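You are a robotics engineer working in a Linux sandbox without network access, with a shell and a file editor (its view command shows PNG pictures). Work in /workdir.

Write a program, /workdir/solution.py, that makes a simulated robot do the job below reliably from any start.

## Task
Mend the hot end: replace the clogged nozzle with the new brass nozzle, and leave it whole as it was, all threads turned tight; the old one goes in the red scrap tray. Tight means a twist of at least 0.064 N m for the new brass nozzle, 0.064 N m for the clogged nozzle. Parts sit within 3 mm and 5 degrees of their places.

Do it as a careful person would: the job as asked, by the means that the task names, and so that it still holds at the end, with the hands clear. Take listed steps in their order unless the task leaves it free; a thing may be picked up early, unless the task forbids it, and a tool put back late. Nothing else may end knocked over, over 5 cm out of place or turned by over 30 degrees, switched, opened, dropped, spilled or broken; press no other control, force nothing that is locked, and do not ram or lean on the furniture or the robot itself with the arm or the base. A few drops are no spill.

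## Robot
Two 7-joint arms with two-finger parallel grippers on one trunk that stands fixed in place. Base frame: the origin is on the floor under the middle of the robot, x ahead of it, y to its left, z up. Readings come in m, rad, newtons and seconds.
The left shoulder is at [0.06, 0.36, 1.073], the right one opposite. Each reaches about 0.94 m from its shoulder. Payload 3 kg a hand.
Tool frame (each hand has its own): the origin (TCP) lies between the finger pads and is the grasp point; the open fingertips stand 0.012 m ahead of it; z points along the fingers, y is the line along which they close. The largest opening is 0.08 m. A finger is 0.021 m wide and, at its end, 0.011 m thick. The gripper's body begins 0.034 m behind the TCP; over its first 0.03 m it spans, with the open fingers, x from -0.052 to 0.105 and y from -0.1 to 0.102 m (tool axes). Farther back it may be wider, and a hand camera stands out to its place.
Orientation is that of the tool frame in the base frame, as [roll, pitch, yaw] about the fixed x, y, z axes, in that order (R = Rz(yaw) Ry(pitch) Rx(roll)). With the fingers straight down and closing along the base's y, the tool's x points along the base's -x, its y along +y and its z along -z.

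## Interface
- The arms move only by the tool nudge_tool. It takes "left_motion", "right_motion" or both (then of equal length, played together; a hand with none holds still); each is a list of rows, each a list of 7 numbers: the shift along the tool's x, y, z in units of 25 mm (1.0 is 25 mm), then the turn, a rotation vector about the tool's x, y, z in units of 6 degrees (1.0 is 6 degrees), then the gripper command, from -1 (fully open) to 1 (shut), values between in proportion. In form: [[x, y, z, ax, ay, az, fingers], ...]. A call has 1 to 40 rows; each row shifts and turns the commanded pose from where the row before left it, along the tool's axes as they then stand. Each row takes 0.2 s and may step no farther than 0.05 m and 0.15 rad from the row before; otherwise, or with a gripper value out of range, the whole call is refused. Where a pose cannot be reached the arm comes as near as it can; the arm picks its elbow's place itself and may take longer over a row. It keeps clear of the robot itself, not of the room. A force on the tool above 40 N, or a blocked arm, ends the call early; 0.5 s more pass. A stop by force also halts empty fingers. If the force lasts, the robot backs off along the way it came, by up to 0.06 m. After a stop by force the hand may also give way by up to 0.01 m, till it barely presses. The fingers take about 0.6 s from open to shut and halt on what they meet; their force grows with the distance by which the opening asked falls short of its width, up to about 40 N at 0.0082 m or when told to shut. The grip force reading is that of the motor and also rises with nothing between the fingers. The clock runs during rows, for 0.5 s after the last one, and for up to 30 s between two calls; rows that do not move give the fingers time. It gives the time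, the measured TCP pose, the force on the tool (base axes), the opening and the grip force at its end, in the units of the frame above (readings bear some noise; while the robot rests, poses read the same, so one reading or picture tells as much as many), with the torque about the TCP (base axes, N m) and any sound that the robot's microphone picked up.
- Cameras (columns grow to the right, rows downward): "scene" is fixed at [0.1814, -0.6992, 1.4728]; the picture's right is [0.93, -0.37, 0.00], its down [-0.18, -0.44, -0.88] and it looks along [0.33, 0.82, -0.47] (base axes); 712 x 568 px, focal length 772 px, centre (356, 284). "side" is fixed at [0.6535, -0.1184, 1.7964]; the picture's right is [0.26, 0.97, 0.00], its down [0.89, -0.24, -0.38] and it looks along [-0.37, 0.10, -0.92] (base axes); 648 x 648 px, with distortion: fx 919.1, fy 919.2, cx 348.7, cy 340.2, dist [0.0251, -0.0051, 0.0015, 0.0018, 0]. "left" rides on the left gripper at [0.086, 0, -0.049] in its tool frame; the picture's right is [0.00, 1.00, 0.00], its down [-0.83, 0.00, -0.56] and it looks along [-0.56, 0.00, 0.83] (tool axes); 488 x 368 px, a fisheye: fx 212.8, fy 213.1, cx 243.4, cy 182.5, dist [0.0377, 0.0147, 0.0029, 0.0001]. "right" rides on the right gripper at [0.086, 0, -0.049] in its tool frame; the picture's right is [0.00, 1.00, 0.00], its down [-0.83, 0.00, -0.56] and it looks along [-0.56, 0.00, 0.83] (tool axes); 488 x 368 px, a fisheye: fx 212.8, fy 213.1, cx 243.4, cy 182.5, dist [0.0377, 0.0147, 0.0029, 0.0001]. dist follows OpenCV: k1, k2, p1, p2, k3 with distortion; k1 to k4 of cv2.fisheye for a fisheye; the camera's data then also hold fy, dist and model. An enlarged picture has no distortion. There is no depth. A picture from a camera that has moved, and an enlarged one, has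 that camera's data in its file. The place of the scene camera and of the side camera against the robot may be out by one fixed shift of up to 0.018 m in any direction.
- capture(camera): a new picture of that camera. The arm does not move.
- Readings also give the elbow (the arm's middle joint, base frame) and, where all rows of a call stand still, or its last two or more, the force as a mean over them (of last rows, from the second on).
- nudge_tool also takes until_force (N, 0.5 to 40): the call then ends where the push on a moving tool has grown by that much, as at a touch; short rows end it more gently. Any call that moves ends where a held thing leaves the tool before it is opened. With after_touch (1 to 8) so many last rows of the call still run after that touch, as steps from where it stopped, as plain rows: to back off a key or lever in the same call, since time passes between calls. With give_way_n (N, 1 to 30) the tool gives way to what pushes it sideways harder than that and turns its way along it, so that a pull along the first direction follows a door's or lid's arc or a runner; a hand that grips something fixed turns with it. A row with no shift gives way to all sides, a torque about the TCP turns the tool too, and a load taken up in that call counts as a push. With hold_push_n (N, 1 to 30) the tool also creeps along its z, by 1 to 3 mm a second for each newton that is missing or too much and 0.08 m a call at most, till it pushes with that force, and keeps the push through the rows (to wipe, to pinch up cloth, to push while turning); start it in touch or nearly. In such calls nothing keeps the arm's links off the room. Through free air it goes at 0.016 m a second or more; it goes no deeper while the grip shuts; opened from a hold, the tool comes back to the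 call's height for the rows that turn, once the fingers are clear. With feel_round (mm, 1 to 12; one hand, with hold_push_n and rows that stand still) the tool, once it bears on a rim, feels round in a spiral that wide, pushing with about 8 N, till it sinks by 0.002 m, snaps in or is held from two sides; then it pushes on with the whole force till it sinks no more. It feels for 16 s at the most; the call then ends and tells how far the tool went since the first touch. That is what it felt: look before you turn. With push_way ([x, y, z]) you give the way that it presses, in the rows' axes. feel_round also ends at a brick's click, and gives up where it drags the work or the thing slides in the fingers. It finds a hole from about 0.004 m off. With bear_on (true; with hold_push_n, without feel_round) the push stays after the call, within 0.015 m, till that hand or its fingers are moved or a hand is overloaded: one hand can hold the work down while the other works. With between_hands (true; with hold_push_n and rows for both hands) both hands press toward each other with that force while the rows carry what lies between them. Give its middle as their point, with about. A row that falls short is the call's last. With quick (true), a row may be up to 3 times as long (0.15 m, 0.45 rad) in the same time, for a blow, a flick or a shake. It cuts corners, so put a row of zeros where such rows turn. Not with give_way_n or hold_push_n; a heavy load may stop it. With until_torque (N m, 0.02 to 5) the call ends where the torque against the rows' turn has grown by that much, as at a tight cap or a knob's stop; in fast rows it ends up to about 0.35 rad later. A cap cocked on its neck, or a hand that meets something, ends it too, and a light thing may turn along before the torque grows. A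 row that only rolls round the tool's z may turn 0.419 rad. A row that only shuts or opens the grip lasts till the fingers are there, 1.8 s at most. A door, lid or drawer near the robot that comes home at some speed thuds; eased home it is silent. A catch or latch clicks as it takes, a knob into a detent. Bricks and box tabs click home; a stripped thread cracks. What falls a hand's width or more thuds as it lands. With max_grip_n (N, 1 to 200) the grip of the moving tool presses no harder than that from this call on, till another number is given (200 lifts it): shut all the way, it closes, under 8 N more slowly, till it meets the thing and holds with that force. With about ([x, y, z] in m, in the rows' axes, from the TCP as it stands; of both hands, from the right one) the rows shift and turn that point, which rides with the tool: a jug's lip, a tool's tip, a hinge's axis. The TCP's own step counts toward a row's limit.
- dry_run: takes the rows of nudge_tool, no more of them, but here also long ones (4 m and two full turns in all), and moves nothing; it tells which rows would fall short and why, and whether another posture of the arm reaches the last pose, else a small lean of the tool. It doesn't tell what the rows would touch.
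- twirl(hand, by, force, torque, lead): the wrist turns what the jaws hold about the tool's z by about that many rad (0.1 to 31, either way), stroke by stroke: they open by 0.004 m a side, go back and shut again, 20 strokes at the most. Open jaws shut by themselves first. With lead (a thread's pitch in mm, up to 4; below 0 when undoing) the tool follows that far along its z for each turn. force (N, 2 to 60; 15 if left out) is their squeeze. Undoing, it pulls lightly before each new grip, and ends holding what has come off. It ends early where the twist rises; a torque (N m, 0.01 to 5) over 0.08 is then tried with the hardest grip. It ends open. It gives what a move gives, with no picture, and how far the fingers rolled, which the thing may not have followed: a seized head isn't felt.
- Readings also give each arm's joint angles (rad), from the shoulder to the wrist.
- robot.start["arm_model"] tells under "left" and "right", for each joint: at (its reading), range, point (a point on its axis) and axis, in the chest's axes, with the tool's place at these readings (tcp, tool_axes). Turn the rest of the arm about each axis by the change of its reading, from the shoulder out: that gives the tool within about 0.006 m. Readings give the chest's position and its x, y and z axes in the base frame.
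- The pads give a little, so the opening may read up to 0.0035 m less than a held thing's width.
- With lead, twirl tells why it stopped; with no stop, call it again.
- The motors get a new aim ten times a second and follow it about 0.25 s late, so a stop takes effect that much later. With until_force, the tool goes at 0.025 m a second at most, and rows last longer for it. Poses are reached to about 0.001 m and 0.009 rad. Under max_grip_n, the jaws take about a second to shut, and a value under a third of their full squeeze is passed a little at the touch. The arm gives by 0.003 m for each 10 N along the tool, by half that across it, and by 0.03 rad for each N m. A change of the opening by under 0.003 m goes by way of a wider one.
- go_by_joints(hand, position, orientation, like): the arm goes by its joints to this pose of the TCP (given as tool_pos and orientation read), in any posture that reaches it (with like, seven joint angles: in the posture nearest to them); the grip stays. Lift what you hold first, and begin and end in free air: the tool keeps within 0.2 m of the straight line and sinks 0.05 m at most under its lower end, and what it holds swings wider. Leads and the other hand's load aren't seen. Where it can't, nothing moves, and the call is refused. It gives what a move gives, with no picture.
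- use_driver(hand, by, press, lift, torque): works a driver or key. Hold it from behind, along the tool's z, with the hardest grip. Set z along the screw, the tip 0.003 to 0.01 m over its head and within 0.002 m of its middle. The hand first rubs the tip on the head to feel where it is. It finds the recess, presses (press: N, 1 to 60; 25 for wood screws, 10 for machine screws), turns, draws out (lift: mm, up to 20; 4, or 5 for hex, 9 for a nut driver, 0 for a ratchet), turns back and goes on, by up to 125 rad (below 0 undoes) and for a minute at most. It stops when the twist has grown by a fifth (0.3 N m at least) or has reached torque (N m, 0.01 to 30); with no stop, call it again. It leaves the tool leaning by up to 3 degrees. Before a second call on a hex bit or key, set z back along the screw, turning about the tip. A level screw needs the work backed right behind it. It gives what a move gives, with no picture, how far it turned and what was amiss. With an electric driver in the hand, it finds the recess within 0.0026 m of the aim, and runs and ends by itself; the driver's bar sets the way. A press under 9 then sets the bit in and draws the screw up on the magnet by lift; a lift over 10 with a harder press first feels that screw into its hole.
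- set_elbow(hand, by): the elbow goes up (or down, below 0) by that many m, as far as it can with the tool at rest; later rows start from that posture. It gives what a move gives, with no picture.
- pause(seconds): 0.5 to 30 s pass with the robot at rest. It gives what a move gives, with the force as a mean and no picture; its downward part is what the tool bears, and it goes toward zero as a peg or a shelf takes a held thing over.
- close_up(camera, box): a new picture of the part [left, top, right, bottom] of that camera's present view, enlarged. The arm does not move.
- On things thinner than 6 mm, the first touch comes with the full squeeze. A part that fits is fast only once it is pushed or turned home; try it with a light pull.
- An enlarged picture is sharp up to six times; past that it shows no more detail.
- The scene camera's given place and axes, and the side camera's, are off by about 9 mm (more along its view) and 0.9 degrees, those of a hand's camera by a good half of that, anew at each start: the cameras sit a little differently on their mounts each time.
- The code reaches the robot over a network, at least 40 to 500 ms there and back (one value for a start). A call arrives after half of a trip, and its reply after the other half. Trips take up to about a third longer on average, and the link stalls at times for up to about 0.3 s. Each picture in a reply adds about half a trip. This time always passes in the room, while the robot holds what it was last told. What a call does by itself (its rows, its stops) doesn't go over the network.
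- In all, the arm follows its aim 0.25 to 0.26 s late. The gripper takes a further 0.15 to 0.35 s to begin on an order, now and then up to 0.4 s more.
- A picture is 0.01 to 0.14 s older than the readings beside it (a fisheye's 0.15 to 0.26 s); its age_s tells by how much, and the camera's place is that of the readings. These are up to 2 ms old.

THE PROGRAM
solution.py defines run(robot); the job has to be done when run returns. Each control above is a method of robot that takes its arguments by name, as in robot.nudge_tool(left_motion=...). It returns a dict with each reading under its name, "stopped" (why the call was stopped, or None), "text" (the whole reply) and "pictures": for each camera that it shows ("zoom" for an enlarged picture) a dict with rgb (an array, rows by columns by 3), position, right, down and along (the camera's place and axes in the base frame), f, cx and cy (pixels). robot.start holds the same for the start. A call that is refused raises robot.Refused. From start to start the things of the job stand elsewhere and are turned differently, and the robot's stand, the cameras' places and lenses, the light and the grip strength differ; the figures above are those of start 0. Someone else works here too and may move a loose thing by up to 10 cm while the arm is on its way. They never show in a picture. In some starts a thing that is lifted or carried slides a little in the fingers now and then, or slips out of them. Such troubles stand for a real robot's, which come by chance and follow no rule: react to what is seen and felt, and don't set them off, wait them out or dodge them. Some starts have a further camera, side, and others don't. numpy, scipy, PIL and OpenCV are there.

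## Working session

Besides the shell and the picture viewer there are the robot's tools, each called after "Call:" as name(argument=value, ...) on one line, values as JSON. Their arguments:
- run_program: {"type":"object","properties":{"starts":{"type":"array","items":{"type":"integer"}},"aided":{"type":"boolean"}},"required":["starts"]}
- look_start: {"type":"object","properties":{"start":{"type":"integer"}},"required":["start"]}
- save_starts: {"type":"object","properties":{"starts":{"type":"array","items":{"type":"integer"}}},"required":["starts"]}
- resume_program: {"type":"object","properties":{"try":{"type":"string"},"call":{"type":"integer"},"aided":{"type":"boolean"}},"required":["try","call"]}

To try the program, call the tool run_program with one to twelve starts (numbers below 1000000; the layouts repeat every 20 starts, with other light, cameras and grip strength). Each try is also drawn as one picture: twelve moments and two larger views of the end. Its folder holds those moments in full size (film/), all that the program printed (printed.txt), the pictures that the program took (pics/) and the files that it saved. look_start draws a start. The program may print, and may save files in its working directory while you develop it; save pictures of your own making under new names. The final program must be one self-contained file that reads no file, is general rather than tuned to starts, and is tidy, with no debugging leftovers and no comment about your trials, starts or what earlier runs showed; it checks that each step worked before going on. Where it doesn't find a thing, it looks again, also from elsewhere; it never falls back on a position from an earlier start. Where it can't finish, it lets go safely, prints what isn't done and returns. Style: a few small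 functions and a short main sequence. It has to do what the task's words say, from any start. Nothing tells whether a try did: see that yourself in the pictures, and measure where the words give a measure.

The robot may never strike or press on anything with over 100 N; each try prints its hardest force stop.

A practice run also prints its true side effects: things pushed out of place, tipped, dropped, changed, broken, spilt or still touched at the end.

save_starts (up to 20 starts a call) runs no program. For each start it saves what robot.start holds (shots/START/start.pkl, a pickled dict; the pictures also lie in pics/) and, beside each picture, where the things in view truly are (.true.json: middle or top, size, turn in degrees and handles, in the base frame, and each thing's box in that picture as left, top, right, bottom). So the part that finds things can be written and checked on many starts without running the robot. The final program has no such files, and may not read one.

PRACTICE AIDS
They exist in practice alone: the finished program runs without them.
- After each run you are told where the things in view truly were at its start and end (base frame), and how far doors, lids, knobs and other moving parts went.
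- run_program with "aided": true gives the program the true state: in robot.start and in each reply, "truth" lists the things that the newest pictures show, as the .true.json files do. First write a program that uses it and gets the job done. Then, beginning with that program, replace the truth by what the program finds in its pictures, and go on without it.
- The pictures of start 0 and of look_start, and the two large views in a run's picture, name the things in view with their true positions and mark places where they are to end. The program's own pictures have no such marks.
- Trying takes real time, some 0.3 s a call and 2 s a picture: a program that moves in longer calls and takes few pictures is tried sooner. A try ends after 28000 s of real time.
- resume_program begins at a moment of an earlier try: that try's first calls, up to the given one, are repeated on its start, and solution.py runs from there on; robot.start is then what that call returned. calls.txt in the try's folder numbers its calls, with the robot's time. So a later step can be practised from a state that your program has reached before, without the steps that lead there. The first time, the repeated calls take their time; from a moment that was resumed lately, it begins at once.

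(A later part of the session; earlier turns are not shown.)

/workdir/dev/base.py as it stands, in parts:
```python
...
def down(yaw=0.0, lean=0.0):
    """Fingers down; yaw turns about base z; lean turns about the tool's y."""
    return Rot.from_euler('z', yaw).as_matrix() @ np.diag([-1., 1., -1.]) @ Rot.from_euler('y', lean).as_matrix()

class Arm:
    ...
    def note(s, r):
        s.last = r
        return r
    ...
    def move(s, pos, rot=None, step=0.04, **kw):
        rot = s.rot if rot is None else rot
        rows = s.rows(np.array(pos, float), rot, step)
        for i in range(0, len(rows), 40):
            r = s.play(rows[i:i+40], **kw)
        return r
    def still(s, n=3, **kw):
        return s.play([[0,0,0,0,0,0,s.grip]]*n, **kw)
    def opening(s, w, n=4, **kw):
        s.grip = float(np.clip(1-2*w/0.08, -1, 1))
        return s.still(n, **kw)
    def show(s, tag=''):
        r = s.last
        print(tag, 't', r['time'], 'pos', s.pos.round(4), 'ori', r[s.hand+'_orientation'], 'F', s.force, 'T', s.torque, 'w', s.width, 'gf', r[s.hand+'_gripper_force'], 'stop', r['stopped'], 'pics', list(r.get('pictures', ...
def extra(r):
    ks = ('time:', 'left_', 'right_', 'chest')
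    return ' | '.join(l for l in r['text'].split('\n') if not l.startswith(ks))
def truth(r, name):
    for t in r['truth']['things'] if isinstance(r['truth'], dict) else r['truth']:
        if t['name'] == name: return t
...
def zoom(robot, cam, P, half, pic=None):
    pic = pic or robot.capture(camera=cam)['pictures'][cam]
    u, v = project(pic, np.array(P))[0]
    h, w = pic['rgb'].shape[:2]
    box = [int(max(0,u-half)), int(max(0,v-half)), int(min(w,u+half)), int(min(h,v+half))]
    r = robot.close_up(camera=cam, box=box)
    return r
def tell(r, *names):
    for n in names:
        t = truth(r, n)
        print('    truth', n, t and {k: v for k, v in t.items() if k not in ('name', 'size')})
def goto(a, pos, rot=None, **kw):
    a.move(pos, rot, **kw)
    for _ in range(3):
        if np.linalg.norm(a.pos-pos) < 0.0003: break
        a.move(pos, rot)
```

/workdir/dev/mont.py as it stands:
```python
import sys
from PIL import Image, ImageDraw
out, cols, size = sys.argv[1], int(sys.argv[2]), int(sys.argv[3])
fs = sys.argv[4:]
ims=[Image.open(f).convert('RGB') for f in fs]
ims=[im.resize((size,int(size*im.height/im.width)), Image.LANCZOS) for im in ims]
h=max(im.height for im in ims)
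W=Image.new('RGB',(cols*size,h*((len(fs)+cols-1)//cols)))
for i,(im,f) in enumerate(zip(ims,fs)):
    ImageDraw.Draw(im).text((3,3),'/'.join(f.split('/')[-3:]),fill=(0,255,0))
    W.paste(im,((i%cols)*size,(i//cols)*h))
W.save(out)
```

View /workdir/m.png

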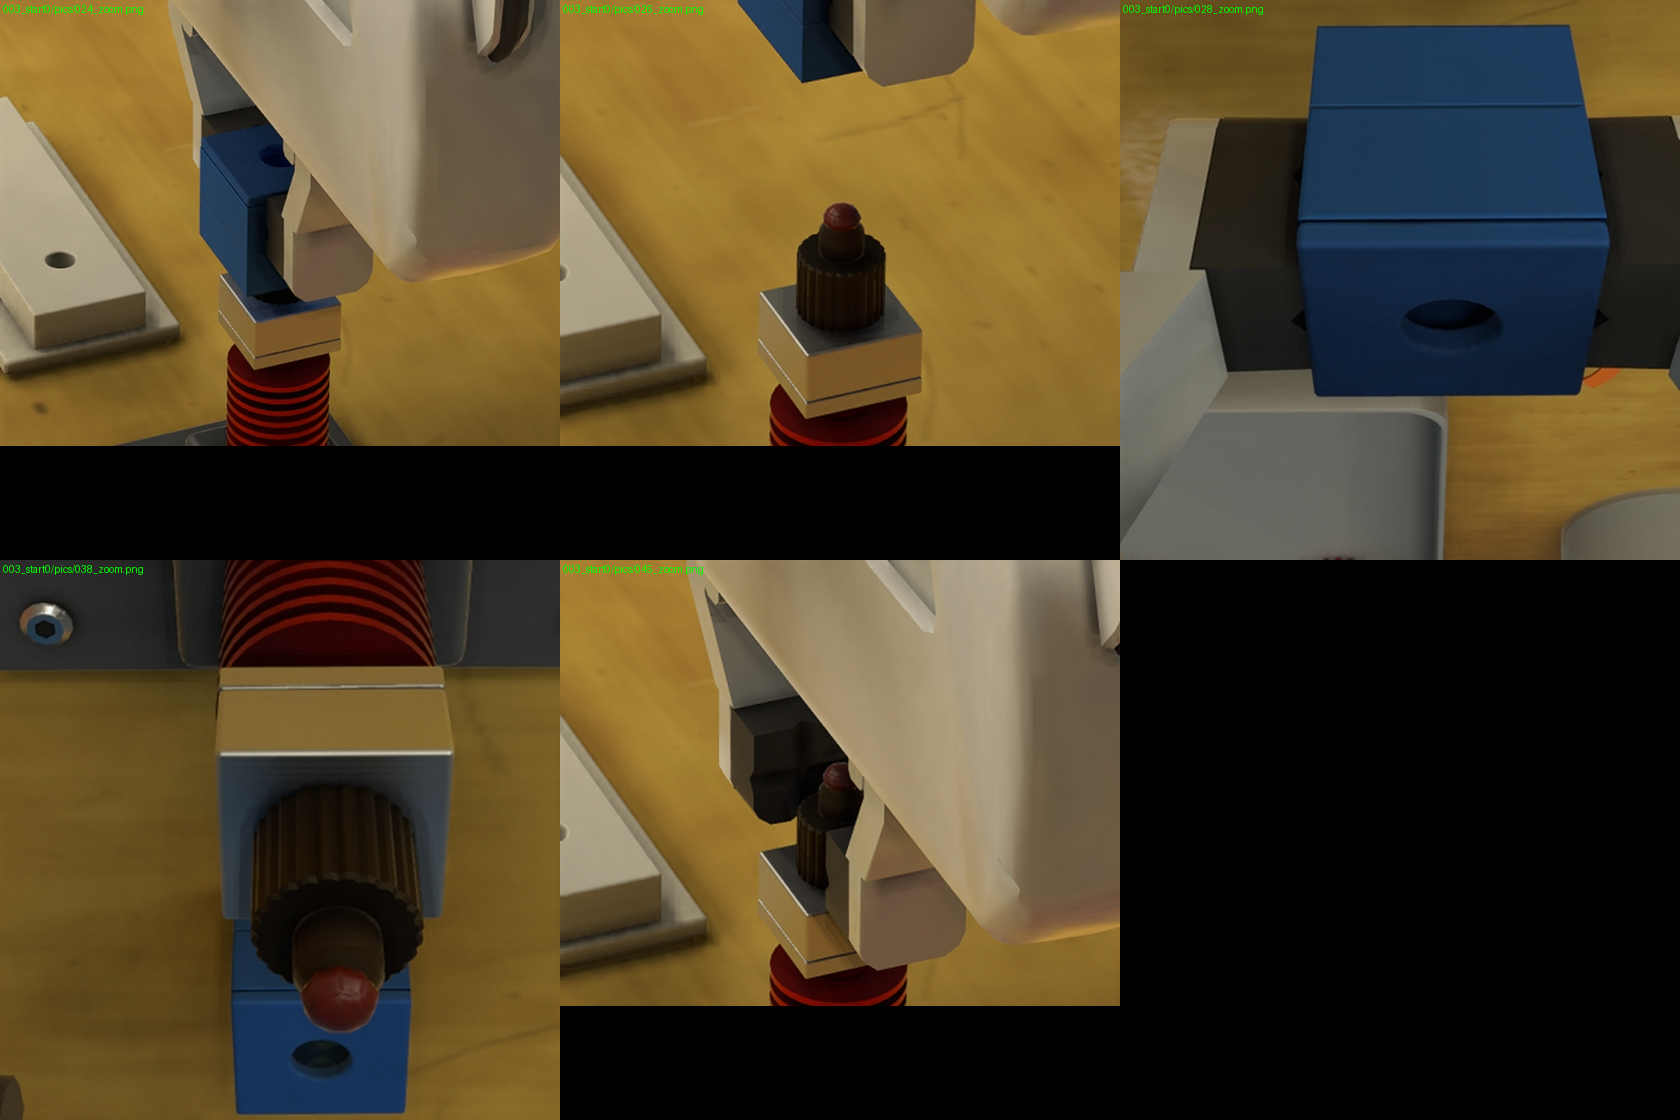

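```bash
cd /workdir && cat > dev/p3.py <<'EOF'
def run(robot):
    a = Arm(robot, 'left'); a.grip = 1.0
    SC = pickle.load(open('/workdir/shots/0/start.pkl','rb'))['pictures']['scene'] if False else None
    H = np.array([0.485, 0.01, 0])
    a.show('start')
    for i in range(8):
        a.note(robot.twirl(hand='left', by=-6.28, force=20, lead=-1.0)); a.show('twirl'); print(extra(a.last))
        r = robot.close_up(camera='left', box=[203,215,283,295]); tell(r, 'clogged nozzle')
        if a.width < 0.015: break
    a.grip = 1.0
    a.still(5); a.show('hold')
    a.move(a.pos+[0,0,0.004], until_force=5); a.show('pull'); print(extra(a.last))
    r = robot.close_up(camera='left', box=[203,215,283,295]); tell(r, 'clogged nozzle')
EOF
cat dev/base.py dev/p3.py > solution.py
```

```text
(no output)
```

Call:
resume_program(try="runs/003_start0", call=39, aided=true)

```text
start 0: the program ran to its end; ended at 143 s after 19 calls; force stops 4, the hardest at 40 N; side effects: he end is still touched; picture: runs/004_start0/film.png
truly, at the start (base frame, m): new brass nozzle middle [0.41, -0.084, 0.913], turned -115.0 degrees; silicone sock middle [0.485, 0.01, 0.972], turned -90.0 degrees; clogged nozzle middle [0.485, 0.01, 0.976], turned -90.0 degrees; scrap top [0.485, -0.14, 0.904], turned -90.0 degrees; nozzle holder middle [0.475, 0.145, 0.907], turned -90.0 degrees; red scrap tray middle [0.485, -0.14, 0.911], turned -90.0 degrees; sanding block middle [0.685, 0.215, 0.914], turned -18.0 degrees; printed box cover middle [0.69, 0.09, 0.907], turned -99.0 degrees
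truly, at the end (base frame, m): new brass nozzle middle [0.41, -0.084, 0.913], turned -115.0 degrees; silicone sock middle [0.574, 0.008, 0.912], turned -91.0 degrees; clogged nozzle middle [0.485, 0.01, 0.976], turned -90.0 degrees; scrap top [0.485, -0.14, 0.904], turned -90.0 degrees; nozzle holder middle [0.475, 0.145, 0.907], turned -90.0 degrees; red scrap tray middle [0.485, -0.14, 0.911], turned -90.0 degrees; printed box cover middle [0.69, 0.09, 0.907], turned -99.0 degrees; sanding block middle [0.685, 0.215, 0.914], turned -18.0 degrees; peeled brim middle [0.785, 0.076, 0.9], turned 40.0 degrees; printed test pin middle [0.82, 0.185, 0.925], turned -90.0 degrees; sponge middle [0.71, 0.325, 0.916]; printed fit gauge middle [0.85, 0.25, 0.914], turned -70.0 degrees; sample tray middle [0.91, -0.09, 0.914], turned -90.0 degrees
 'tilt': 0, 'foot_top_z': [0.962, 0.989]}
twirl t 118.4 pos [0.4882 0.011  0.9805] ori [3.126, 0.026, -2.773] F [ 0.3 -0.6  0.6] T [ 0.01 -0.01  0.  ] w 0.0388 gf 0.1 stop it turns too hard, or the strokes slip, at about 1.45 N m pics []
stops so far: 2, the hardest at 40 N | fingers rolled: -0.087 | strokes: 2 | stopped: it turns too hard, or the strokes slip, at about 1.45 N m
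    truth clogged nozzle {'centre': [0.485, 0.01, 0.976], 'yaw': -90.0, 'tilt': 0, 'foot_top_z': [0.962, 0.989]}
twirl t 129.2 pos [0.4882 0.011  0.9806] ori [3.119, 0.026, -2.747] F [-1.3 -0.3  0.1] T [-0.2  -0.31  0.05] w 0.0259 gf 39.7 stop the force on the tool passed its limit at 40 N (the readings are from after the stop); the commanded pose is now the measured one pics []
stops so far: 3, the hardest at 40 N | stopped: the force on the tool passed its limit at 40 N (the readings are from after the stop); the commanded pose is now the measured one | fingers rolled: 0.0 | strokes: 2
    truth clogged nozzle {'centre': [0.485, 0.01, 0.976], 'yaw': -90.0, 'tilt': 0, 'foot_top_z': [0.962, 0.989]}
twirl t 139.4 pos [0.488  0.011  0.9806] ori [3.12, 0.028, -2.719] F [-1.1  0.2  0. ] T [-0.43 -0.44  0.05] w 0.0261 gf 40.5 stop the force on the tool passed its limit at 40 N (the readings are from after the stop); the commanded pose is now the measured one pics []
stops so far: 4, the hardest at 40 N | stopped: the force on the tool passed its limit at 40 N (the readings are from after the stop); the commanded pose is now the measured one | fingers rolled: 0.0 | strokes: 2
    truth clogged nozzle {'centre': [0.485, 0.01, 0.976], 'yaw': -90.0, 'tilt': 0, 'foot_top_z': [0.962, 0.989]}
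hold t 141.2 pos [0.488  0.011  0.9806] ori [3.12, 0.028, -2.719] F [0.  0.  0.3] T [-0.1  -0.07 -0.01] w 0.0261 gf 40.1 stop None pics []
pull t 142.3 pos [0.488  0.011  0.9806] ori [3.123, 0.03, -2.723] F [-0.1 -0.7 -0.2] T [-0.45 -0.52 -0.16] w 0.0262 gf 39.8 stop stopped in row 1 (left hand): the force on the tool changed by as much as was asked; the commanded pose now lies on the row's line, as far along as the tool got pics []
left joints allow a turn about the tool's z of: [4.887, -0.873] | stops so far: 4, the hardest at 40 N | stopped in row 1 (left hand): the force on the tool changed by as much as was asked; the commanded pose now lies on the row's line, as far along as the tool got
    truth clogged nozzle {'centre': [0.485, 0.01, 0.976], 'yaw': -90.0, 'tilt': 0, 'foot_top_z': [0.962, 0.989]}
```

```bash
cd /workdir; cat runs/004_start0/printed.txt | cut -c1-300; python3 dev/mont.py m.png 4 400 $(ls runs/004_start0/pics/*zoom.png)
```

```text
start t 47.5 pos [0.4856 0.01   0.9803] ori [3.14, 0.012, -3.138] F [-0.3  2.8  0.1] T [-0.01 -0.19  0.04] w 0.0196 gf 40.3 stop None pics []
twirl t 59.3 pos [0.4867 0.01   0.9803] ori [3.14, 0.007, -3.072] F [-0.6  0.2  0.7] T [0.   0.06 0.  ] w 0.0317 gf 0.1 stop it turns too hard, or the strokes slip, at about 2.21 N m pics []
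fingers rolled: -0.07 | strokes: 2 | stopped: it turns too hard, or the strokes slip, at about 2.21 N m
    truth clogged nozzle {'centre': [0.485, 0.01, 0.976], 'yaw': -90.0, 'tilt': 0, 'foot_top_z': [0.962, 0.989]}
twirl t 70.2 pos [0.4873 0.0103 0.9802] ori [-3.136, 0.007, -3.024] F [0.4 0.5 0.7] T [-0.04 -0.07 -0.19] w 0.0219 gf 39.8 stop the force on the tool passed its limit at 40 N (the readings are from after the stop); the commanded pose is now the measured one pics []
stops so far: 1, the hardest at 40 N | stopped: the force on the tool passed its limit at 40 N (the readings are from after the stop); the commanded pose is now the measured one | fingers rolled: 0.0 | strokes: 2
    truth clogged nozzle {'centre': [0.485, 0.01, 0.976], 'yaw': -90.0, 'tilt': 0, 'foot_top_z': [0.962, 0.989]}
twirl t 82.5 pos [0.4879 0.0108 0.9805] ori [-3.137, 0.012, -2.963] F [0.6 0.7 0.1] T [ 0.   -0.02  0.04] w 0.0347 gf 0.1 stop it turns too hard, or the strokes slip, at about 1.44 N m pics []
stops so far: 1, the hardest at 40 N | fingers rolled: -0.087 | strokes: 2 | stopped: it turns too hard, or the strokes slip, at about 1.44 N m
    truth clogged nozzle {'centre': [0.485, 0.01, 0.976], 'yaw': -90.0, 'tilt': 0, 'foot_top_z': [0.962, 0.989]}
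twirl t 95.0 pos [0.4879 0.0106 0.9805] ori [3.137, 0.019, -2.897] F [-0.9  0.4 -0.6] T [0. 0. 0.] w 0.0359 gf 0.1 stop it turns too hard, or the strokes slip, at about 1.48 N m pics []
stops so far: 1, the hardest at 40 N | fingers rolled: -0.087 | strokes: 2 | stopped: it turns too hard, or the strokes slip, at about 1.48 N m
    truth clogged nozzle {'centre': [0.485, 0.01, 0.976], 'yaw': -90.0, 'tilt': 0, 'foot_top_z': [0.962, 0.989]}
twirl t 106.1 pos [0.4881 0.0108 0.9806] ori [3.131, 0.021, -2.852] F [-0.8  0.3 -0.6] T [-0.27 -0.31 -0.09] w 0.0248 gf 40.0 stop the force on the tool passed its limit at 40 N (the readings are from after the stop); the commanded pose is now the measured one pics []
stops so far: 2, the hardest at 40 N | stopped: the force on the tool passed its limit at 40 N (the readings are from after the stop); the commanded pose is now the measured one | fingers rolled: -0.017 | strokes: 2
    truth clogged nozzle {'centre': [0.485, 0.01, 0.976], 'yaw': -90.0, 'tilt': 0, 'foot_top_z': [0.962, 0.989]}
twirl t 118.4 pos [0.4882 0.011  0.9805] ori [3.126, 0.026, -2.773] F [ 0.3 -0.6  0.6] T [ 0.01 -0.01  0.  ] w 0.0388 gf 0.1 stop it turns too hard, or the strokes slip, at about 1.45 N m pics []
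stops so far: 2, the hardest at 40 N | fingers rolled: -0.087 | strokes: 2 | stopped: it turns too hard, or the strokes slip, at about 1.45 N m
    truth clogged nozzle {'centre': [0.485, 0.01, 0.976], 'yaw': -90.0, 'tilt': 0, 'foot_top_z': [0.962, 0.989]}
twirl t 129.2 pos [0.4882 0.011  0.9806] ori [3.119, 0.026, -2.747] F [-1.3 -0.3  0.1] T [-0.2  -0.31  0.05] w 0.0259 gf 39.7 stop the force on the tool passed its limit at 40 N (the readings are from after the stop); the commanded pose is now the measured one pics []
stops so far: 3, the hardest at 40 N | stopped: the force on the tool passed its limit at 40 N (the readings are from after the stop); the commanded pose is now the measured one | fingers rolled: 0.0 | strokes: 2
    truth clogged nozzle {'centre': [0.485, 0.01, 0.976], 'yaw': -90.0, 'tilt': 0, 'foot_top_z': [0.962, 0.989]}
twirl t 139.4 pos [0.488  0.011  0.9806] ori [3.12, 0.028, -2.719] F [-1.1  0.2  0. ] T [-0.43 -0.44  0.05] w 0.0261 gf 40.5 stop the force on the tool passed its limit at 40 N (the readings are from after the stop); the commanded pose is now the measured one pics []
stops so far: 4, the hardest at 40 N | stopped: the force on the tool passed its limit at 40 N (the readings are from after the stop); the commanded pose is now the measured one | fingers rolled: 0.0 | strokes: 2
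    truth clogged nozzle {'centre': [0.485, 0.01, 0.976], 'yaw': -90.0, 'tilt': 0, 'foot_top_z': [0.962, 0.989]}
hold t 141.2 pos [0.488  0.011  0.9806] ori [3.12, 0.028, -2.719] F [0.  0.  0.3] T [-0.1  -0.07 -0.01] w 0.0261 gf 40.1 stop None pics []
pull t 142.3 pos [0.488  0.011  0.9806] ori [3.123, 0.03, -2.723] F [-0.1 -0.7 -0.2] T [-0.45 -0.52 -0.16] w 0.0262 gf 39.8 stop stopped in row 1 (left hand): the force on the tool changed by as much as was asked; the commanded pose now lies on the row's line, as far along as the tool got pics []
left joints allow a turn about the tool's z of: [4.887, -0.873] | stops so far: 4, the hardest at 40 N | stopped in row 1 (left hand): the force on the tool changed by as much as was asked; the commanded pose now lies on the row's line, as far along as the tool got
    truth clogged nozzle {'centre': [0.485, 0.01, 0.976], 'yaw': -90.0, 'tilt': 0, 'foot_top_z': [0.962, 0.989]}
```

View /workdir/m.png

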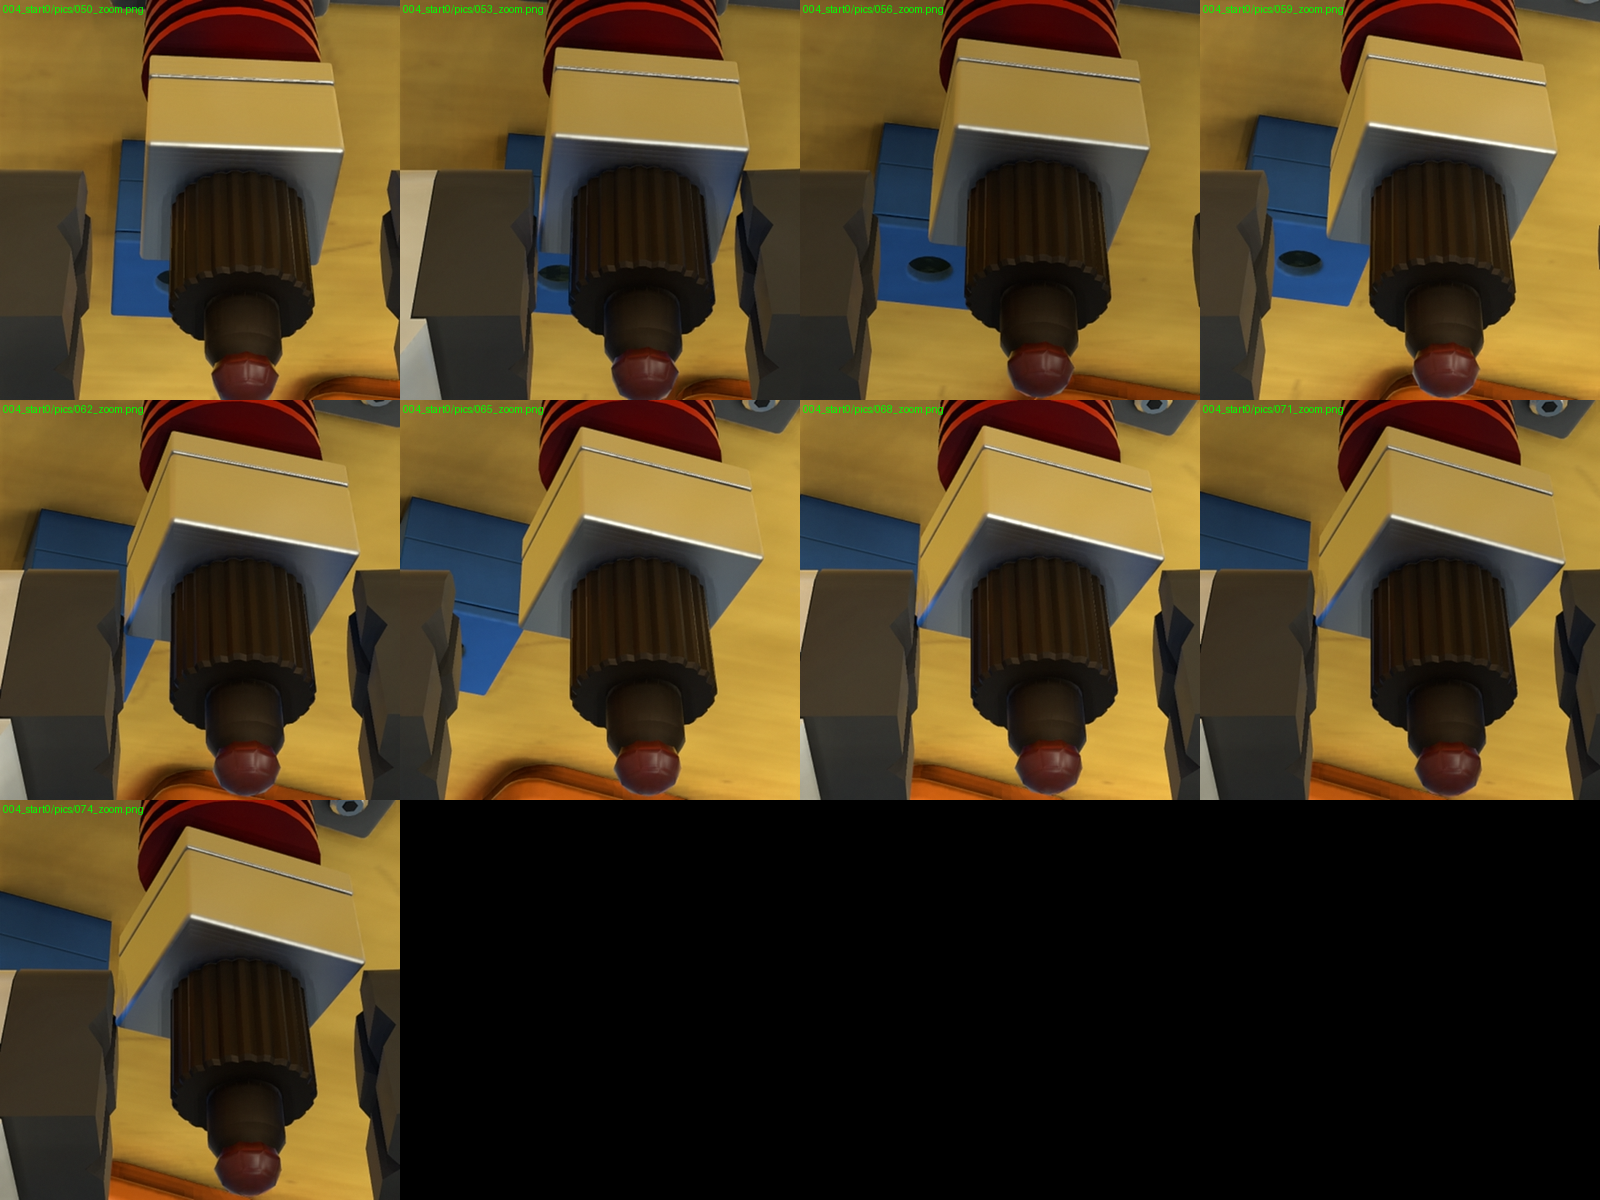

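```bash
cd /workdir && cat > dev/p4.py <<'EOF'
def run(robot):
    a = Arm(robot, 'left')
    SC = robot.start['pictures']['scene']
    sock = np.array(truth(robot.start, 'silicone sock')['centre'])
    new = np.array(truth(robot.start, 'new brass nozzle')['centre'])
    H = np.array([sock[0], sock[1], 0])
    a.opening(0.045)
    a.move(H+[0,0,1.05], down())
    goto(a, H+[0,0,0.978], down()); a.show('at')
    a.opening(0.0, 4, max_grip_n=15); a.show('grip'); print(extra(a.last))
    a.move(H+[0,0,1.04], down(), step=0.01); a.show('up'); print(extra(a.last))
    P = H+[-0.09,0.03,0]
    a.move(P+[0,0,1.04], down()); a.move(P+[0,0,0.93], down())
    a.move(P+[0,0,0.91], down(), until_force=3); a.show('down'); print(extra(a.last))
    a.opening(0.045); a.show('open')
    a.move(P+[0,0,1.04], down())
    a.opening(0.03)
    a.move(H+[0,0,1.01], down())
    goto(a, H+[0,0,0.9845], down()); a.show('at nozzle')
    r = zoom(robot, 'scene', sock, 20, SC)
    a.opening(0.0, 4, max_grip_n=200); a.show('grip'); print(extra(a.last))
    for i in range(8):
        a.note(robot.twirl(hand='left', by=-6.28, force=20, lead=-1.0)); a.show('twirl'); print(extra(a.last))
        r = robot.close_up(camera='left', box=[203,215,283,295]); tell(r, 'clogged nozzle')
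        if a.width < 0.015: break
    a.grip = 1.0
    a.still(5); a.show('hold')
    a.move(a.pos+[0,0,0.004], until_force=5); a.show('pull'); print(extra(a.last))
    r = robot.close_up(camera='left', box=[203,215,283,295]); tell(r, 'clogged nozzle')
EOF
cat dev/base.py dev/p4.py > solution.py
```

```text
(no output)
```

Call:
run_program(starts=[0], aided=true)

```text
start 0: the program ran to its end; ended at 181 s after 34 calls; force stops 0; side effects: he clogged is still touched; picture: runs/005_start0/film.png
truly, at the start (base frame, m): new brass nozzle middle [0.41, -0.084, 0.913], turned -115.0 degrees; silicone sock middle [0.485, 0.01, 0.972], turned -90.0 degrees; clogged nozzle middle [0.485, 0.01, 0.976], turned -90.0 degrees; scrap top [0.485, -0.14, 0.904], turned -90.0 degrees; nozzle holder middle [0.475, 0.145, 0.907], turned -90.0 degrees; red scrap tray middle [0.485, -0.14, 0.911], turned -90.0 degrees; sanding block middle [0.685, 0.215, 0.914], turned -18.0 degrees; printed box cover middle [0.69, 0.09, 0.907], turned -99.0 degrees
truly, at the end (base frame, m): new brass nozzle middle [0.41, -0.084, 0.913], turned -115.0 degrees; silicone sock middle [0.395, 0.039, 0.912], turned -90.0 degrees; clogged nozzle middle [0.485, 0.01, 0.989], turned 135.0 degrees; scrap top [0.485, -0.14, 0.904], turned -90.0 degrees; nozzle holder middle [0.475, 0.145, 0.907], turned -90.0 degrees; red scrap tray middle [0.485, -0.14, 0.911], turned -90.0 degrees; printed box cover middle [0.69, 0.09, 0.907], turned -99.0 degrees; sanding block middle [0.685, 0.215, 0.914], turned -18.0 degrees; peeled brim middle [0.785, 0.076, 0.9], turned 40.0 degrees; printed test pin middle [0.82, 0.185, 0.925], turned -90.0 degrees; sponge middle [0.71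, 0.325, 0.916]; printed fit gauge middle [0.85, 0.25, 0.914], turned -70.0 degrees; sample tray middle [0.91, -0.09, 0.914], turned -90.0 degrees
the tool got
open t 18.8 pos [0.3949 0.039  0.9182] ori [3.141, -0.004, 3.141] F [-0.3  0.  -0.2] T [-0.02  0.    0.01] w 0.0447 gf 0.0 stop None pics []
at nozzle t 27.3 pos [0.4847 0.0095 0.9843] ori [3.138, 0.002, 3.14] F [-0.1  0.2  0.3] T [-0.01  0.01  0.02] w 0.03 gf 0.0 stop None pics []
grip t 29.4 pos [0.4848 0.0099 0.9843] ori [3.138, 0.0, 3.14] F [ 0.3  2.5 -0.8] T [ 0.03  0.05 -0.01] w 0.0124 gf 40.1 stop None pics []
left joints allow a turn about the tool's z of: [4.363, -1.222]
twirl t 61.2 pos [0.4845 0.0099 0.9851] ori [3.136, 0.0, 3.14] F [-0.1 -0.4  0.4] T [ 0.   -0.01  0.01] w 0.0217 gf 0.2 stop None pics []
fingers rolled: -6.283 | strokes: 3
    truth clogged nozzle {'centre': [0.485, 0.01, 0.977], 'yaw': -106.0, 'tilt': 0, 'foot_top_z': [0.963, 0.99]}
twirl t 94.0 pos [0.4845 0.01   0.986 ] ori [3.14, -0.009, 3.141] F [-0.4  0.2 -0.8] T [ 0.   -0.02  0.02] w 0.0217 gf 0.0 stop None pics []
fingers rolled: -6.283 | strokes: 3
    truth clogged nozzle {'centre': [0.485, 0.01, 0.978], 'yaw': -106.0, 'tilt': 0, 'foot_top_z': [0.964, 0.991]}
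twirl t 126.8 pos [0.4851 0.0099 0.987 ] ori [-3.136, -0.007, 3.138] F [-1.   0.6 -0.4] T [ 0.04 -0.02  0.01] w 0.0217 gf 0.0 stop None pics []
fingers rolled: -6.283 | strokes: 3
    truth clogged nozzle {'centre': [0.485, 0.01, 0.979], 'yaw': -106.0, 'tilt': 0, 'foot_top_z': [0.965, 0.992]}
twirl t 160.0 pos [0.4848 0.01   0.9875] ori [-3.131, -0.014, 3.135] F [-1.3 -0.2 -0.8] T [ 0.    0.   -0.01] w 0.0218 gf 0.1 stop None pics []
fingers rolled: -6.283 | strokes: 3
    truth clogged nozzle {'centre': [0.485, 0.01, 0.98], 'yaw': -105.0, 'tilt': 0, 'foot_top_z': [0.966, 0.993]}
twirl t 178.4 pos [0.4853 0.0107 0.9929] ori [3.14, -0.019, -2.1] F [0.5 0.3 0.5] T [-0.02  0.01  0.02] w 0.0132 gf 17.2 stop it has come off its thread and is still held pics []
fingers rolled: -4.189 | strokes: 2 | stopped: it has come off its thread and is still held
    truth clogged nozzle {'centre': [0.485, 0.01, 0.986], 'yaw': 135.0, 'tilt': 2, 'foot_top_z': [0.972, 0.999]}
hold t 180.2 pos [0.4853 0.0107 0.9928] ori [3.14, -0.019, -2.1] F [ 1.  -0.2  0. ] T [0.04 0.01 0.01] w 0.0127 gf 39.9 stop None pics []
pull t 181.1 pos [0.4851 0.011  0.9968] ori [3.14, -0.019, -2.1] F [ 0.4 -0.2 -0.9] T [0.01 0.04 0.  ] w 0.0127 gf 39.8 stop None pics []
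left joints allow a turn about the tool's z of: [5.411, -0.349]
    truth clogged nozzle {'centre': [0.485, 0.01, 0.989], 'yaw': 135.0, 'tilt': 2, 'foot_top_z': [0.976, 1.003]}
```

```bash
cd /workdir; d=$(ls -d runs/* | tail -1); cat $d/printed.txt | cut -c1-300; python3 dev/mont.py m.png 4 400 $(ls $d/pics/*zoom.png)
```

```text
at t 7.3 pos [0.4846 0.0109 0.9784] ori [-3.141, 0.0, -3.141] F [ 0.1  1.  -0.2] T [ 0.01  0.   -0.02] w 0.045 gf 0.2 stop None pics []
grip t 10.6 pos [0.4846 0.0104 0.9783] ori [-3.14, 0.0, 3.14] F [ 0.1  0.1 -0.1] T [ 0.    0.   -0.03] w 0.0258 gf 12.1 stop None pics []
left joints allow a turn about the tool's z of: [4.363, -1.396] | heard: pop
up t 12.6 pos [0.4848 0.0099 1.0386] ori [-3.14, 0.0, 3.14] F [-0.2 -0.3  0.6] T [ 0.    0.03 -0.04] w 0.0258 gf 11.9 stop None pics []
left joints allow a turn about the tool's z of: [4.363, -1.222]
down t 16.8 pos [0.3949 0.039  0.9182] ori [3.141, -0.004, 3.141] F [-0.5  0.3  0.1] T [-0.02  0.   -0.01] w 0.0258 gf 11.7 stop stopped in row 1 (left hand): the force on the tool changed by as much as was asked; the commanded pose now lies on the row's line, as far along as the tool got pics []
left joints allow a turn about the tool's z of: [4.363, -1.222] | stopped in row 1 (left hand): the force on the tool changed by as much as was asked; the commanded pose now lies on the row's line, as far along as the tool got
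open t 18.8 pos [0.3949 0.039  0.9182] ori [3.141, -0.004, 3.141] F [-0.3  0.  -0.2] T [-0.02  0.    0.01] w 0.0447 gf 0.0 stop None pics []
at nozzle t 27.3 pos [0.4847 0.0095 0.9843] ori [3.138, 0.002, 3.14] F [-0.1  0.2  0.3] T [-0.01  0.01  0.02] w 0.03 gf 0.0 stop None pics []
grip t 29.4 pos [0.4848 0.0099 0.9843] ori [3.138, 0.0, 3.14] F [ 0.3  2.5 -0.8] T [ 0.03  0.05 -0.01] w 0.0124 gf 40.1 stop None pics []
left joints allow a turn about the tool's z of: [4.363, -1.222]
twirl t 61.2 pos [0.4845 0.0099 0.9851] ori [3.136, 0.0, 3.14] F [-0.1 -0.4  0.4] T [ 0.   -0.01  0.01] w 0.0217 gf 0.2 stop None pics []
fingers rolled: -6.283 | strokes: 3
    truth clogged nozzle {'centre': [0.485, 0.01, 0.977], 'yaw': -106.0, 'tilt': 0, 'foot_top_z': [0.963, 0.99]}
twirl t 94.0 pos [0.4845 0.01   0.986 ] ori [3.14, -0.009, 3.141] F [-0.4  0.2 -0.8] T [ 0.   -0.02  0.02] w 0.0217 gf 0.0 stop None pics []
fingers rolled: -6.283 | strokes: 3
    truth clogged nozzle {'centre': [0.485, 0.01, 0.978], 'yaw': -106.0, 'tilt': 0, 'foot_top_z': [0.964, 0.991]}
twirl t 126.8 pos [0.4851 0.0099 0.987 ] ori [-3.136, -0.007, 3.138] F [-1.   0.6 -0.4] T [ 0.04 -0.02  0.01] w 0.0217 gf 0.0 stop None pics []
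fingers rolled: -6.283 | strokes: 3
    truth clogged nozzle {'centre': [0.485, 0.01, 0.979], 'yaw': -106.0, 'tilt': 0, 'foot_top_z': [0.965, 0.992]}
twirl t 160.0 pos [0.4848 0.01   0.9875] ori [-3.131, -0.014, 3.135] F [-1.3 -0.2 -0.8] T [ 0.    0.   -0.01] w 0.0218 gf 0.1 stop None pics []
fingers rolled: -6.283 | strokes: 3
    truth clogged nozzle {'centre': [0.485, 0.01, 0.98], 'yaw': -105.0, 'tilt': 0, 'foot_top_z': [0.966, 0.993]}
twirl t 178.4 pos [0.4853 0.0107 0.9929] ori [3.14, -0.019, -2.1] F [0.5 0.3 0.5] T [-0.02  0.01  0.02] w 0.0132 gf 17.2 stop it has come off its thread and is still held pics []
fingers rolled: -4.189 | strokes: 2 | stopped: it has come off its thread and is still held
    truth clogged nozzle {'centre': [0.485, 0.01, 0.986], 'yaw': 135.0, 'tilt': 2, 'foot_top_z': [0.972, 0.999]}
hold t 180.2 pos [0.4853 0.0107 0.9928] ori [3.14, -0.019, -2.1] F [ 1.  -0.2  0. ] T [0.04 0.01 0.01] w 0.0127 gf 39.9 stop None pics []
pull t 181.1 pos [0.4851 0.011  0.9968] ori [3.14, -0.019, -2.1] F [ 0.4 -0.2 -0.9] T [0.01 0.04 0.  ] w 0.0127 gf 39.8 stop None pics []
left joints allow a turn about the tool's z of: [5.411, -0.349]
    truth clogged nozzle {'centre': [0.485, 0.01, 0.989], 'yaw': 135.0, 'tilt': 2, 'foot_top_z': [0.976, 1.003]}
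```

View /workdir/m.png

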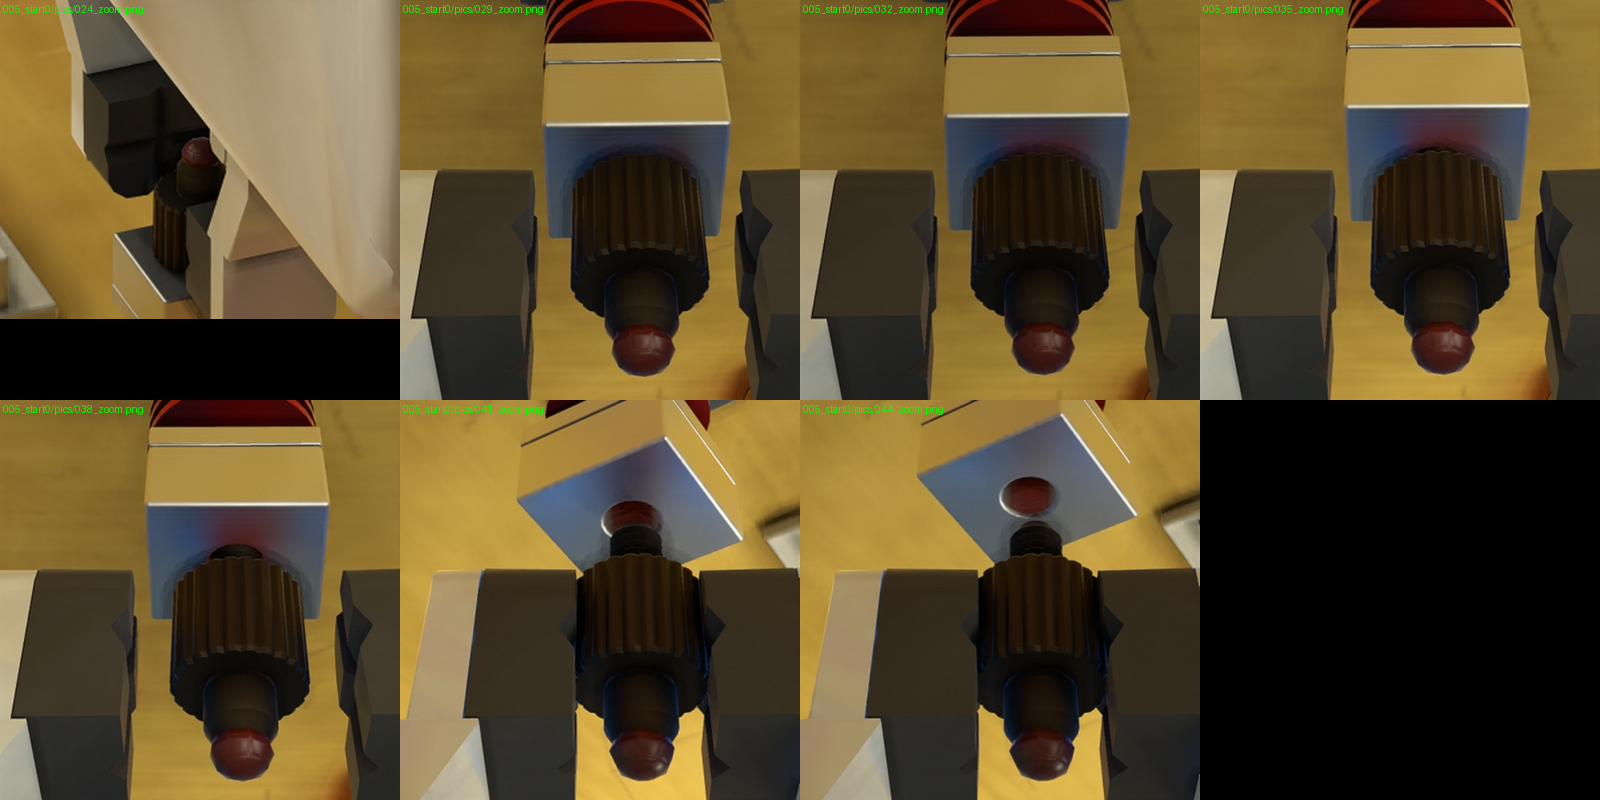

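```bash
cd /workdir && cat > dev/p5.py <<'EOF'
def run(robot):
    a = Arm(robot, 'left'); a.grip = 1.0
    H = np.array([0.485, 0.01, 0]); T = np.array([0.485, -0.14, 0]); N = np.array([0.41, -0.084, 0]); P = np.array([0.395, 0.039, 0])
    a.show('start')
    a.move(H+[0,0,1.04]); a.move(T+[0,0,1.04], down())
    a.move(T+[0,0,0.94], down())
    a.move(T+[0,0,0.915], down(), until_force=3); a.show('tray'); print(extra(a.last))
    a.opening(0.03); a.show('open'); print(extra(a.last))
    a.move(T+[0,0,1.04], down())
    r = zoom(robot, 'left', T+[0,0,0.91], 40); tell(r, 'clogged nozzle')
    a.move(H+[0,0,1.04], down()); a.move(H+[0,0,1.0], down())
    r = zoom(robot, 'left', H+[0,0,0.97], 40)
    a.move(H+[0,0,1.04], down()); a.move(N+[0,0,1.04], down(-0.6))
    a.move(N+[0,0,0.95], down(-0.6)); goto(a, N+[0,0,0.922], down(-0.6)); a.show('at new')
    r = robot.close_up(camera='left', box=[203,215,283,295]); tell(r, 'new brass nozzle')
    a.opening(0.0, 4, max_grip_n=20); a.show('grip'); print(extra(a.last))
    r = robot.close_up(camera='left', box=[203,215,283,295]); tell(r, 'new brass nozzle')
    a.move(N+[0,0,1.02], down(-0.6)); a.move(H+[0,0,1.02], down())
    goto(a, H+[0,0,0.996], down()); a.show('over')
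    r = robot.close_up(camera='left', box=[203,205,283,285]); tell(r, 'new brass nozzle')
    a.move(H+[0,0,0.984], down(), until_force=3); a.show('in'); print(extra(a.last))
    r = robot.close_up(camera='left', box=[203,205,283,285]); tell(r, 'new brass nozzle')
    for i in range(8):
        a.note(robot.twirl(hand='left', by=9.4, force=20, lead=1.0, torque=0.09)); a.show('twirl'); print(extra(a.last))
        r = robot.close_up(camera='left', box=[203,215,283,295]); tell(r, 'new brass nozzle')
        if a.last['stopped']: break
EOF
cat dev/base.py dev/p5.py > solution.py
```

```text
(no output)
```

Call:
resume_program(try="runs/005_start0", call=34, aided=true)

```text
start 0: the program ran to its end; ended at 316 s after 37 calls; force stops 0; side effects: none; picture: runs/006_start0/film.png
truly, at the start (base frame, m): new brass nozzle middle [0.41, -0.084, 0.913], turned -115.0 degrees; silicone sock middle [0.485, 0.01, 0.972], turned -90.0 degrees; clogged nozzle middle [0.485, 0.01, 0.976], turned -90.0 degrees; scrap top [0.485, -0.14, 0.904], turned -90.0 degrees; nozzle holder middle [0.475, 0.145, 0.907], turned -90.0 degrees; red scrap tray middle [0.485, -0.14, 0.911], turned -90.0 degrees; sanding block middle [0.685, 0.215, 0.914], turned -18.0 degrees; printed box cover middle [0.69, 0.09, 0.907], turned -99.0 degrees
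truly, at the end (base frame, m): new brass nozzle middle [0.485, 0.01, 0.976], turned -75.0 degrees; silicone sock middle [0.395, 0.039, 0.912], turned -90.0 degrees; clogged nozzle middle [0.485, -0.139, 0.917], turned 75.0 degrees; scrap top [0.485, -0.14, 0.904], turned -90.0 degrees; nozzle holder middle [0.475, 0.145, 0.907], turned -90.0 degrees; red scrap tray middle [0.485, -0.14, 0.911], turned -90.0 degrees; printed box cover middle [0.69, 0.09, 0.907], turned -99.0 degrees; sanding block middle [0.685, 0.215, 0.914], turned -18.0 degrees; peeled brim middle [0.785, 0.076, 0.9], turned 40.0 degrees; printed test pin middle [0.82, 0.185, 0.925], turned -90.0 degrees; sponge middle [0.71, 0.325, 0.916]; filament end middle [0.649, 0.385, 0.901], turned -90.0 degrees; printed fit gauge middle [0.85, 0.25, 0.914], turned -70.0 degrees; sample tray middle [0.91, -0.09, 0.914], turned -90.0 degrees
oot_top_z': [0.904, 0.931]}
at new t 199.7 pos [ 0.4103 -0.0839  0.9213] ori [-3.135, 0.002, 2.545] F [ 0.5  0.5 -0.2] T [-0.04  0.01 -0.01] w 0.0305 gf 0.0 stop None pics []
    truth new brass nozzle {'centre': [0.41, -0.084, 0.913], 'yaw': -115.0, 'tilt': 0, 'foot_top_z': [0.9, 0.927]}
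grip t 202.3 pos [ 0.4103 -0.084   0.9214] ori [-3.135, 0.002, 2.545] F [-0.2  0.3  0.7] T [-0.02  0.    0.  ] w 0.0128 gf 17.7 stop None pics []
left joints allow a turn about the tool's z of: [4.538, -1.745]
    truth new brass nozzle {'centre': [0.41, -0.084, 0.913], 'yaw': -115.0, 'tilt': 0, 'foot_top_z': [0.9, 0.927]}
over t 208.8 pos [0.4856 0.0095 0.9966] ori [-3.135, -0.002, -3.142] F [ 1.  -0.5  0.1] T [ 0.   -0.03  0.  ] w 0.0128 gf 17.6 stop None pics []
    truth new brass nozzle {'centre': [0.485, 0.009, 0.989], 'yaw': -80.0, 'tilt': 0, 'foot_top_z': [0.975, 1.002]}
in t 210.3 pos [0.4854 0.0099 0.9875] ori [-3.141, 0.002, 3.141] F [-0.4 -0.7  0.1] T [-0.02 -0.01 -0.01] w 0.0128 gf 17.5 stop stopped in row 1 (left hand): the force on the tool changed by as much as was asked; the commanded pose now lies on the row's line, as far along as the tool got pics []
left joints allow a turn about the tool's z of: [4.363, -1.396] | stopped in row 1 (left hand): the force on the tool changed by as much as was asked; the commanded pose now lies on the row's line, as far along as the tool got
    truth new brass nozzle {'centre': [0.485, 0.01, 0.98], 'yaw': -81.0, 'tilt': 0, 'foot_top_z': [0.966, 0.993]}
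twirl t 240.2 pos [0.4852 0.01   0.9868] ori [-3.136, 0.0, 0.024] F [ 0.   0.  -0.3] T [-0.02  0.01  0.02] w 0.0221 gf 0.0 stop None pics []
fingers rolled: 9.407 | strokes: 4
    truth new brass nozzle {'centre': [0.485, 0.01, 0.978], 'yaw': 101.0, 'tilt': 0, 'foot_top_z': [0.965, 0.992]}
twirl t 279.2 pos [0.485  0.0098 0.9863] ori [-3.13, 0.007, 0.045] F [ 0.7 -0.2 -0.1] T [-0.01  0.    0.01] w 0.0221 gf 0.1 stop None pics []
fingers rolled: 9.407 | strokes: 4
    truth new brass nozzle {'centre': [0.485, 0.01, 0.977], 'yaw': -77.0, 'tilt': 0, 'foot_top_z': [0.963, 0.99]}
twirl t 315.3 pos [0.4848 0.0096 0.9849] ori [-3.138, -0.004, 0.829] F [-0.4  0.2  0.8] T [ 0.01 -0.01  0.02] w 0.0221 gf 0.0 stop the twist at the wrist rose to the torque asked for pics []
fingers rolled: 6.126 | strokes: 4 | stopped: the twist at the wrist rose to the torque asked for
    truth new brass nozzle {'centre': [0.485, 0.01, 0.976], 'yaw': -75.0, 'tilt': 0, 'foot_top_z': [0.962, 0.989]}
```

```bash
cd /workdir; d=$(ls -d runs/* | tail -1); cat $d/printed.txt | cut -c1-300; python3 dev/mont.py m.png 4 400 $(ls $d/pics/*zoom.png)
```

```text
start t 179.9 pos [0.4851 0.0103 0.9979] ori [3.124, -0.002, -2.11] F [-0.1 -0.4  0. ] T [-0.04  0.02  0.02] w 0.0123 gf 39.8 stop None pics ['zoom']
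tray t 186.1 pos [ 0.485  -0.1395  0.9264] ori [-3.14, -0.005, 3.142] F [0.7 0.7 0.6] T [ 0.04 -0.01  0.01] w 0.0123 gf 39.9 stop stopped in row 1 (left hand): the force on the tool changed by as much as was asked; the commanded pose now lies on the row's line, as far along as the tool got pics []
left joints allow a turn about the tool's z of: [5.061, -1.222] | stopped in row 1 (left hand): the force on the tool changed by as much as was asked; the commanded pose now lies on the row's line, as far along as the tool got
open t 187.9 pos [ 0.485  -0.1395  0.9264] ori [-3.14, -0.005, 3.133] F [-0.6 -0.1  0.1] T [-0.01  0.03  0.  ] w 0.0305 gf 0.1 stop None pics []
left joints allow a turn about the tool's z of: [5.061, -1.222]
    truth clogged nozzle {'centre': [0.485, -0.139, 0.917], 'yaw': 75.0, 'tilt': 0, 'foot_top_z': [0.904, 0.931]}
at new t 199.7 pos [ 0.4103 -0.0839  0.9213] ori [-3.135, 0.002, 2.545] F [ 0.5  0.5 -0.2] T [-0.04  0.01 -0.01] w 0.0305 gf 0.0 stop None pics []
    truth new brass nozzle {'centre': [0.41, -0.084, 0.913], 'yaw': -115.0, 'tilt': 0, 'foot_top_z': [0.9, 0.927]}
grip t 202.3 pos [ 0.4103 -0.084   0.9214] ori [-3.135, 0.002, 2.545] F [-0.2  0.3  0.7] T [-0.02  0.    0.  ] w 0.0128 gf 17.7 stop None pics []
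left joints allow a turn about the tool's z of: [4.538, -1.745]
    truth new brass nozzle {'centre': [0.41, -0.084, 0.913], 'yaw': -115.0, 'tilt': 0, 'foot_top_z': [0.9, 0.927]}
over t 208.8 pos [0.4856 0.0095 0.9966] ori [-3.135, -0.002, -3.142] F [ 1.  -0.5  0.1] T [ 0.   -0.03  0.  ] w 0.0128 gf 17.6 stop None pics []
    truth new brass nozzle {'centre': [0.485, 0.009, 0.989], 'yaw': -80.0, 'tilt': 0, 'foot_top_z': [0.975, 1.002]}
in t 210.3 pos [0.4854 0.0099 0.9875] ori [-3.141, 0.002, 3.141] F [-0.4 -0.7  0.1] T [-0.02 -0.01 -0.01] w 0.0128 gf 17.5 stop stopped in row 1 (left hand): the force on the tool changed by as much as was asked; the commanded pose now lies on the row's line, as far along as the tool got pics []
left joints allow a turn about the tool's z of: [4.363, -1.396] | stopped in row 1 (left hand): the force on the tool changed by as much as was asked; the commanded pose now lies on the row's line, as far along as the tool got
    truth new brass nozzle {'centre': [0.485, 0.01, 0.98], 'yaw': -81.0, 'tilt': 0, 'foot_top_z': [0.966, 0.993]}
twirl t 240.2 pos [0.4852 0.01   0.9868] ori [-3.136, 0.0, 0.024] F [ 0.   0.  -0.3] T [-0.02  0.01  0.02] w 0.0221 gf 0.0 stop None pics []
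fingers rolled: 9.407 | strokes: 4
    truth new brass nozzle {'centre': [0.485, 0.01, 0.978], 'yaw': 101.0, 'tilt': 0, 'foot_top_z': [0.965, 0.992]}
twirl t 279.2 pos [0.485  0.0098 0.9863] ori [-3.13, 0.007, 0.045] F [ 0.7 -0.2 -0.1] T [-0.01  0.    0.01] w 0.0221 gf 0.1 stop None pics []
fingers rolled: 9.407 | strokes: 4
    truth new brass nozzle {'centre': [0.485, 0.01, 0.977], 'yaw': -77.0, 'tilt': 0, 'foot_top_z': [0.963, 0.99]}
twirl t 315.3 pos [0.4848 0.0096 0.9849] ori [-3.138, -0.004, 0.829] F [-0.4  0.2  0.8] T [ 0.01 -0.01  0.02] w 0.0221 gf 0.0 stop the twist at the wrist rose to the torque asked for pics []
fingers rolled: 6.126 | strokes: 4 | stopped: the twist at the wrist rose to the torque asked for
    truth new brass nozzle {'centre': [0.485, 0.01, 0.976], 'yaw': -75.0, 'tilt': 0, 'foot_top_z': [0.962, 0.989]}
```

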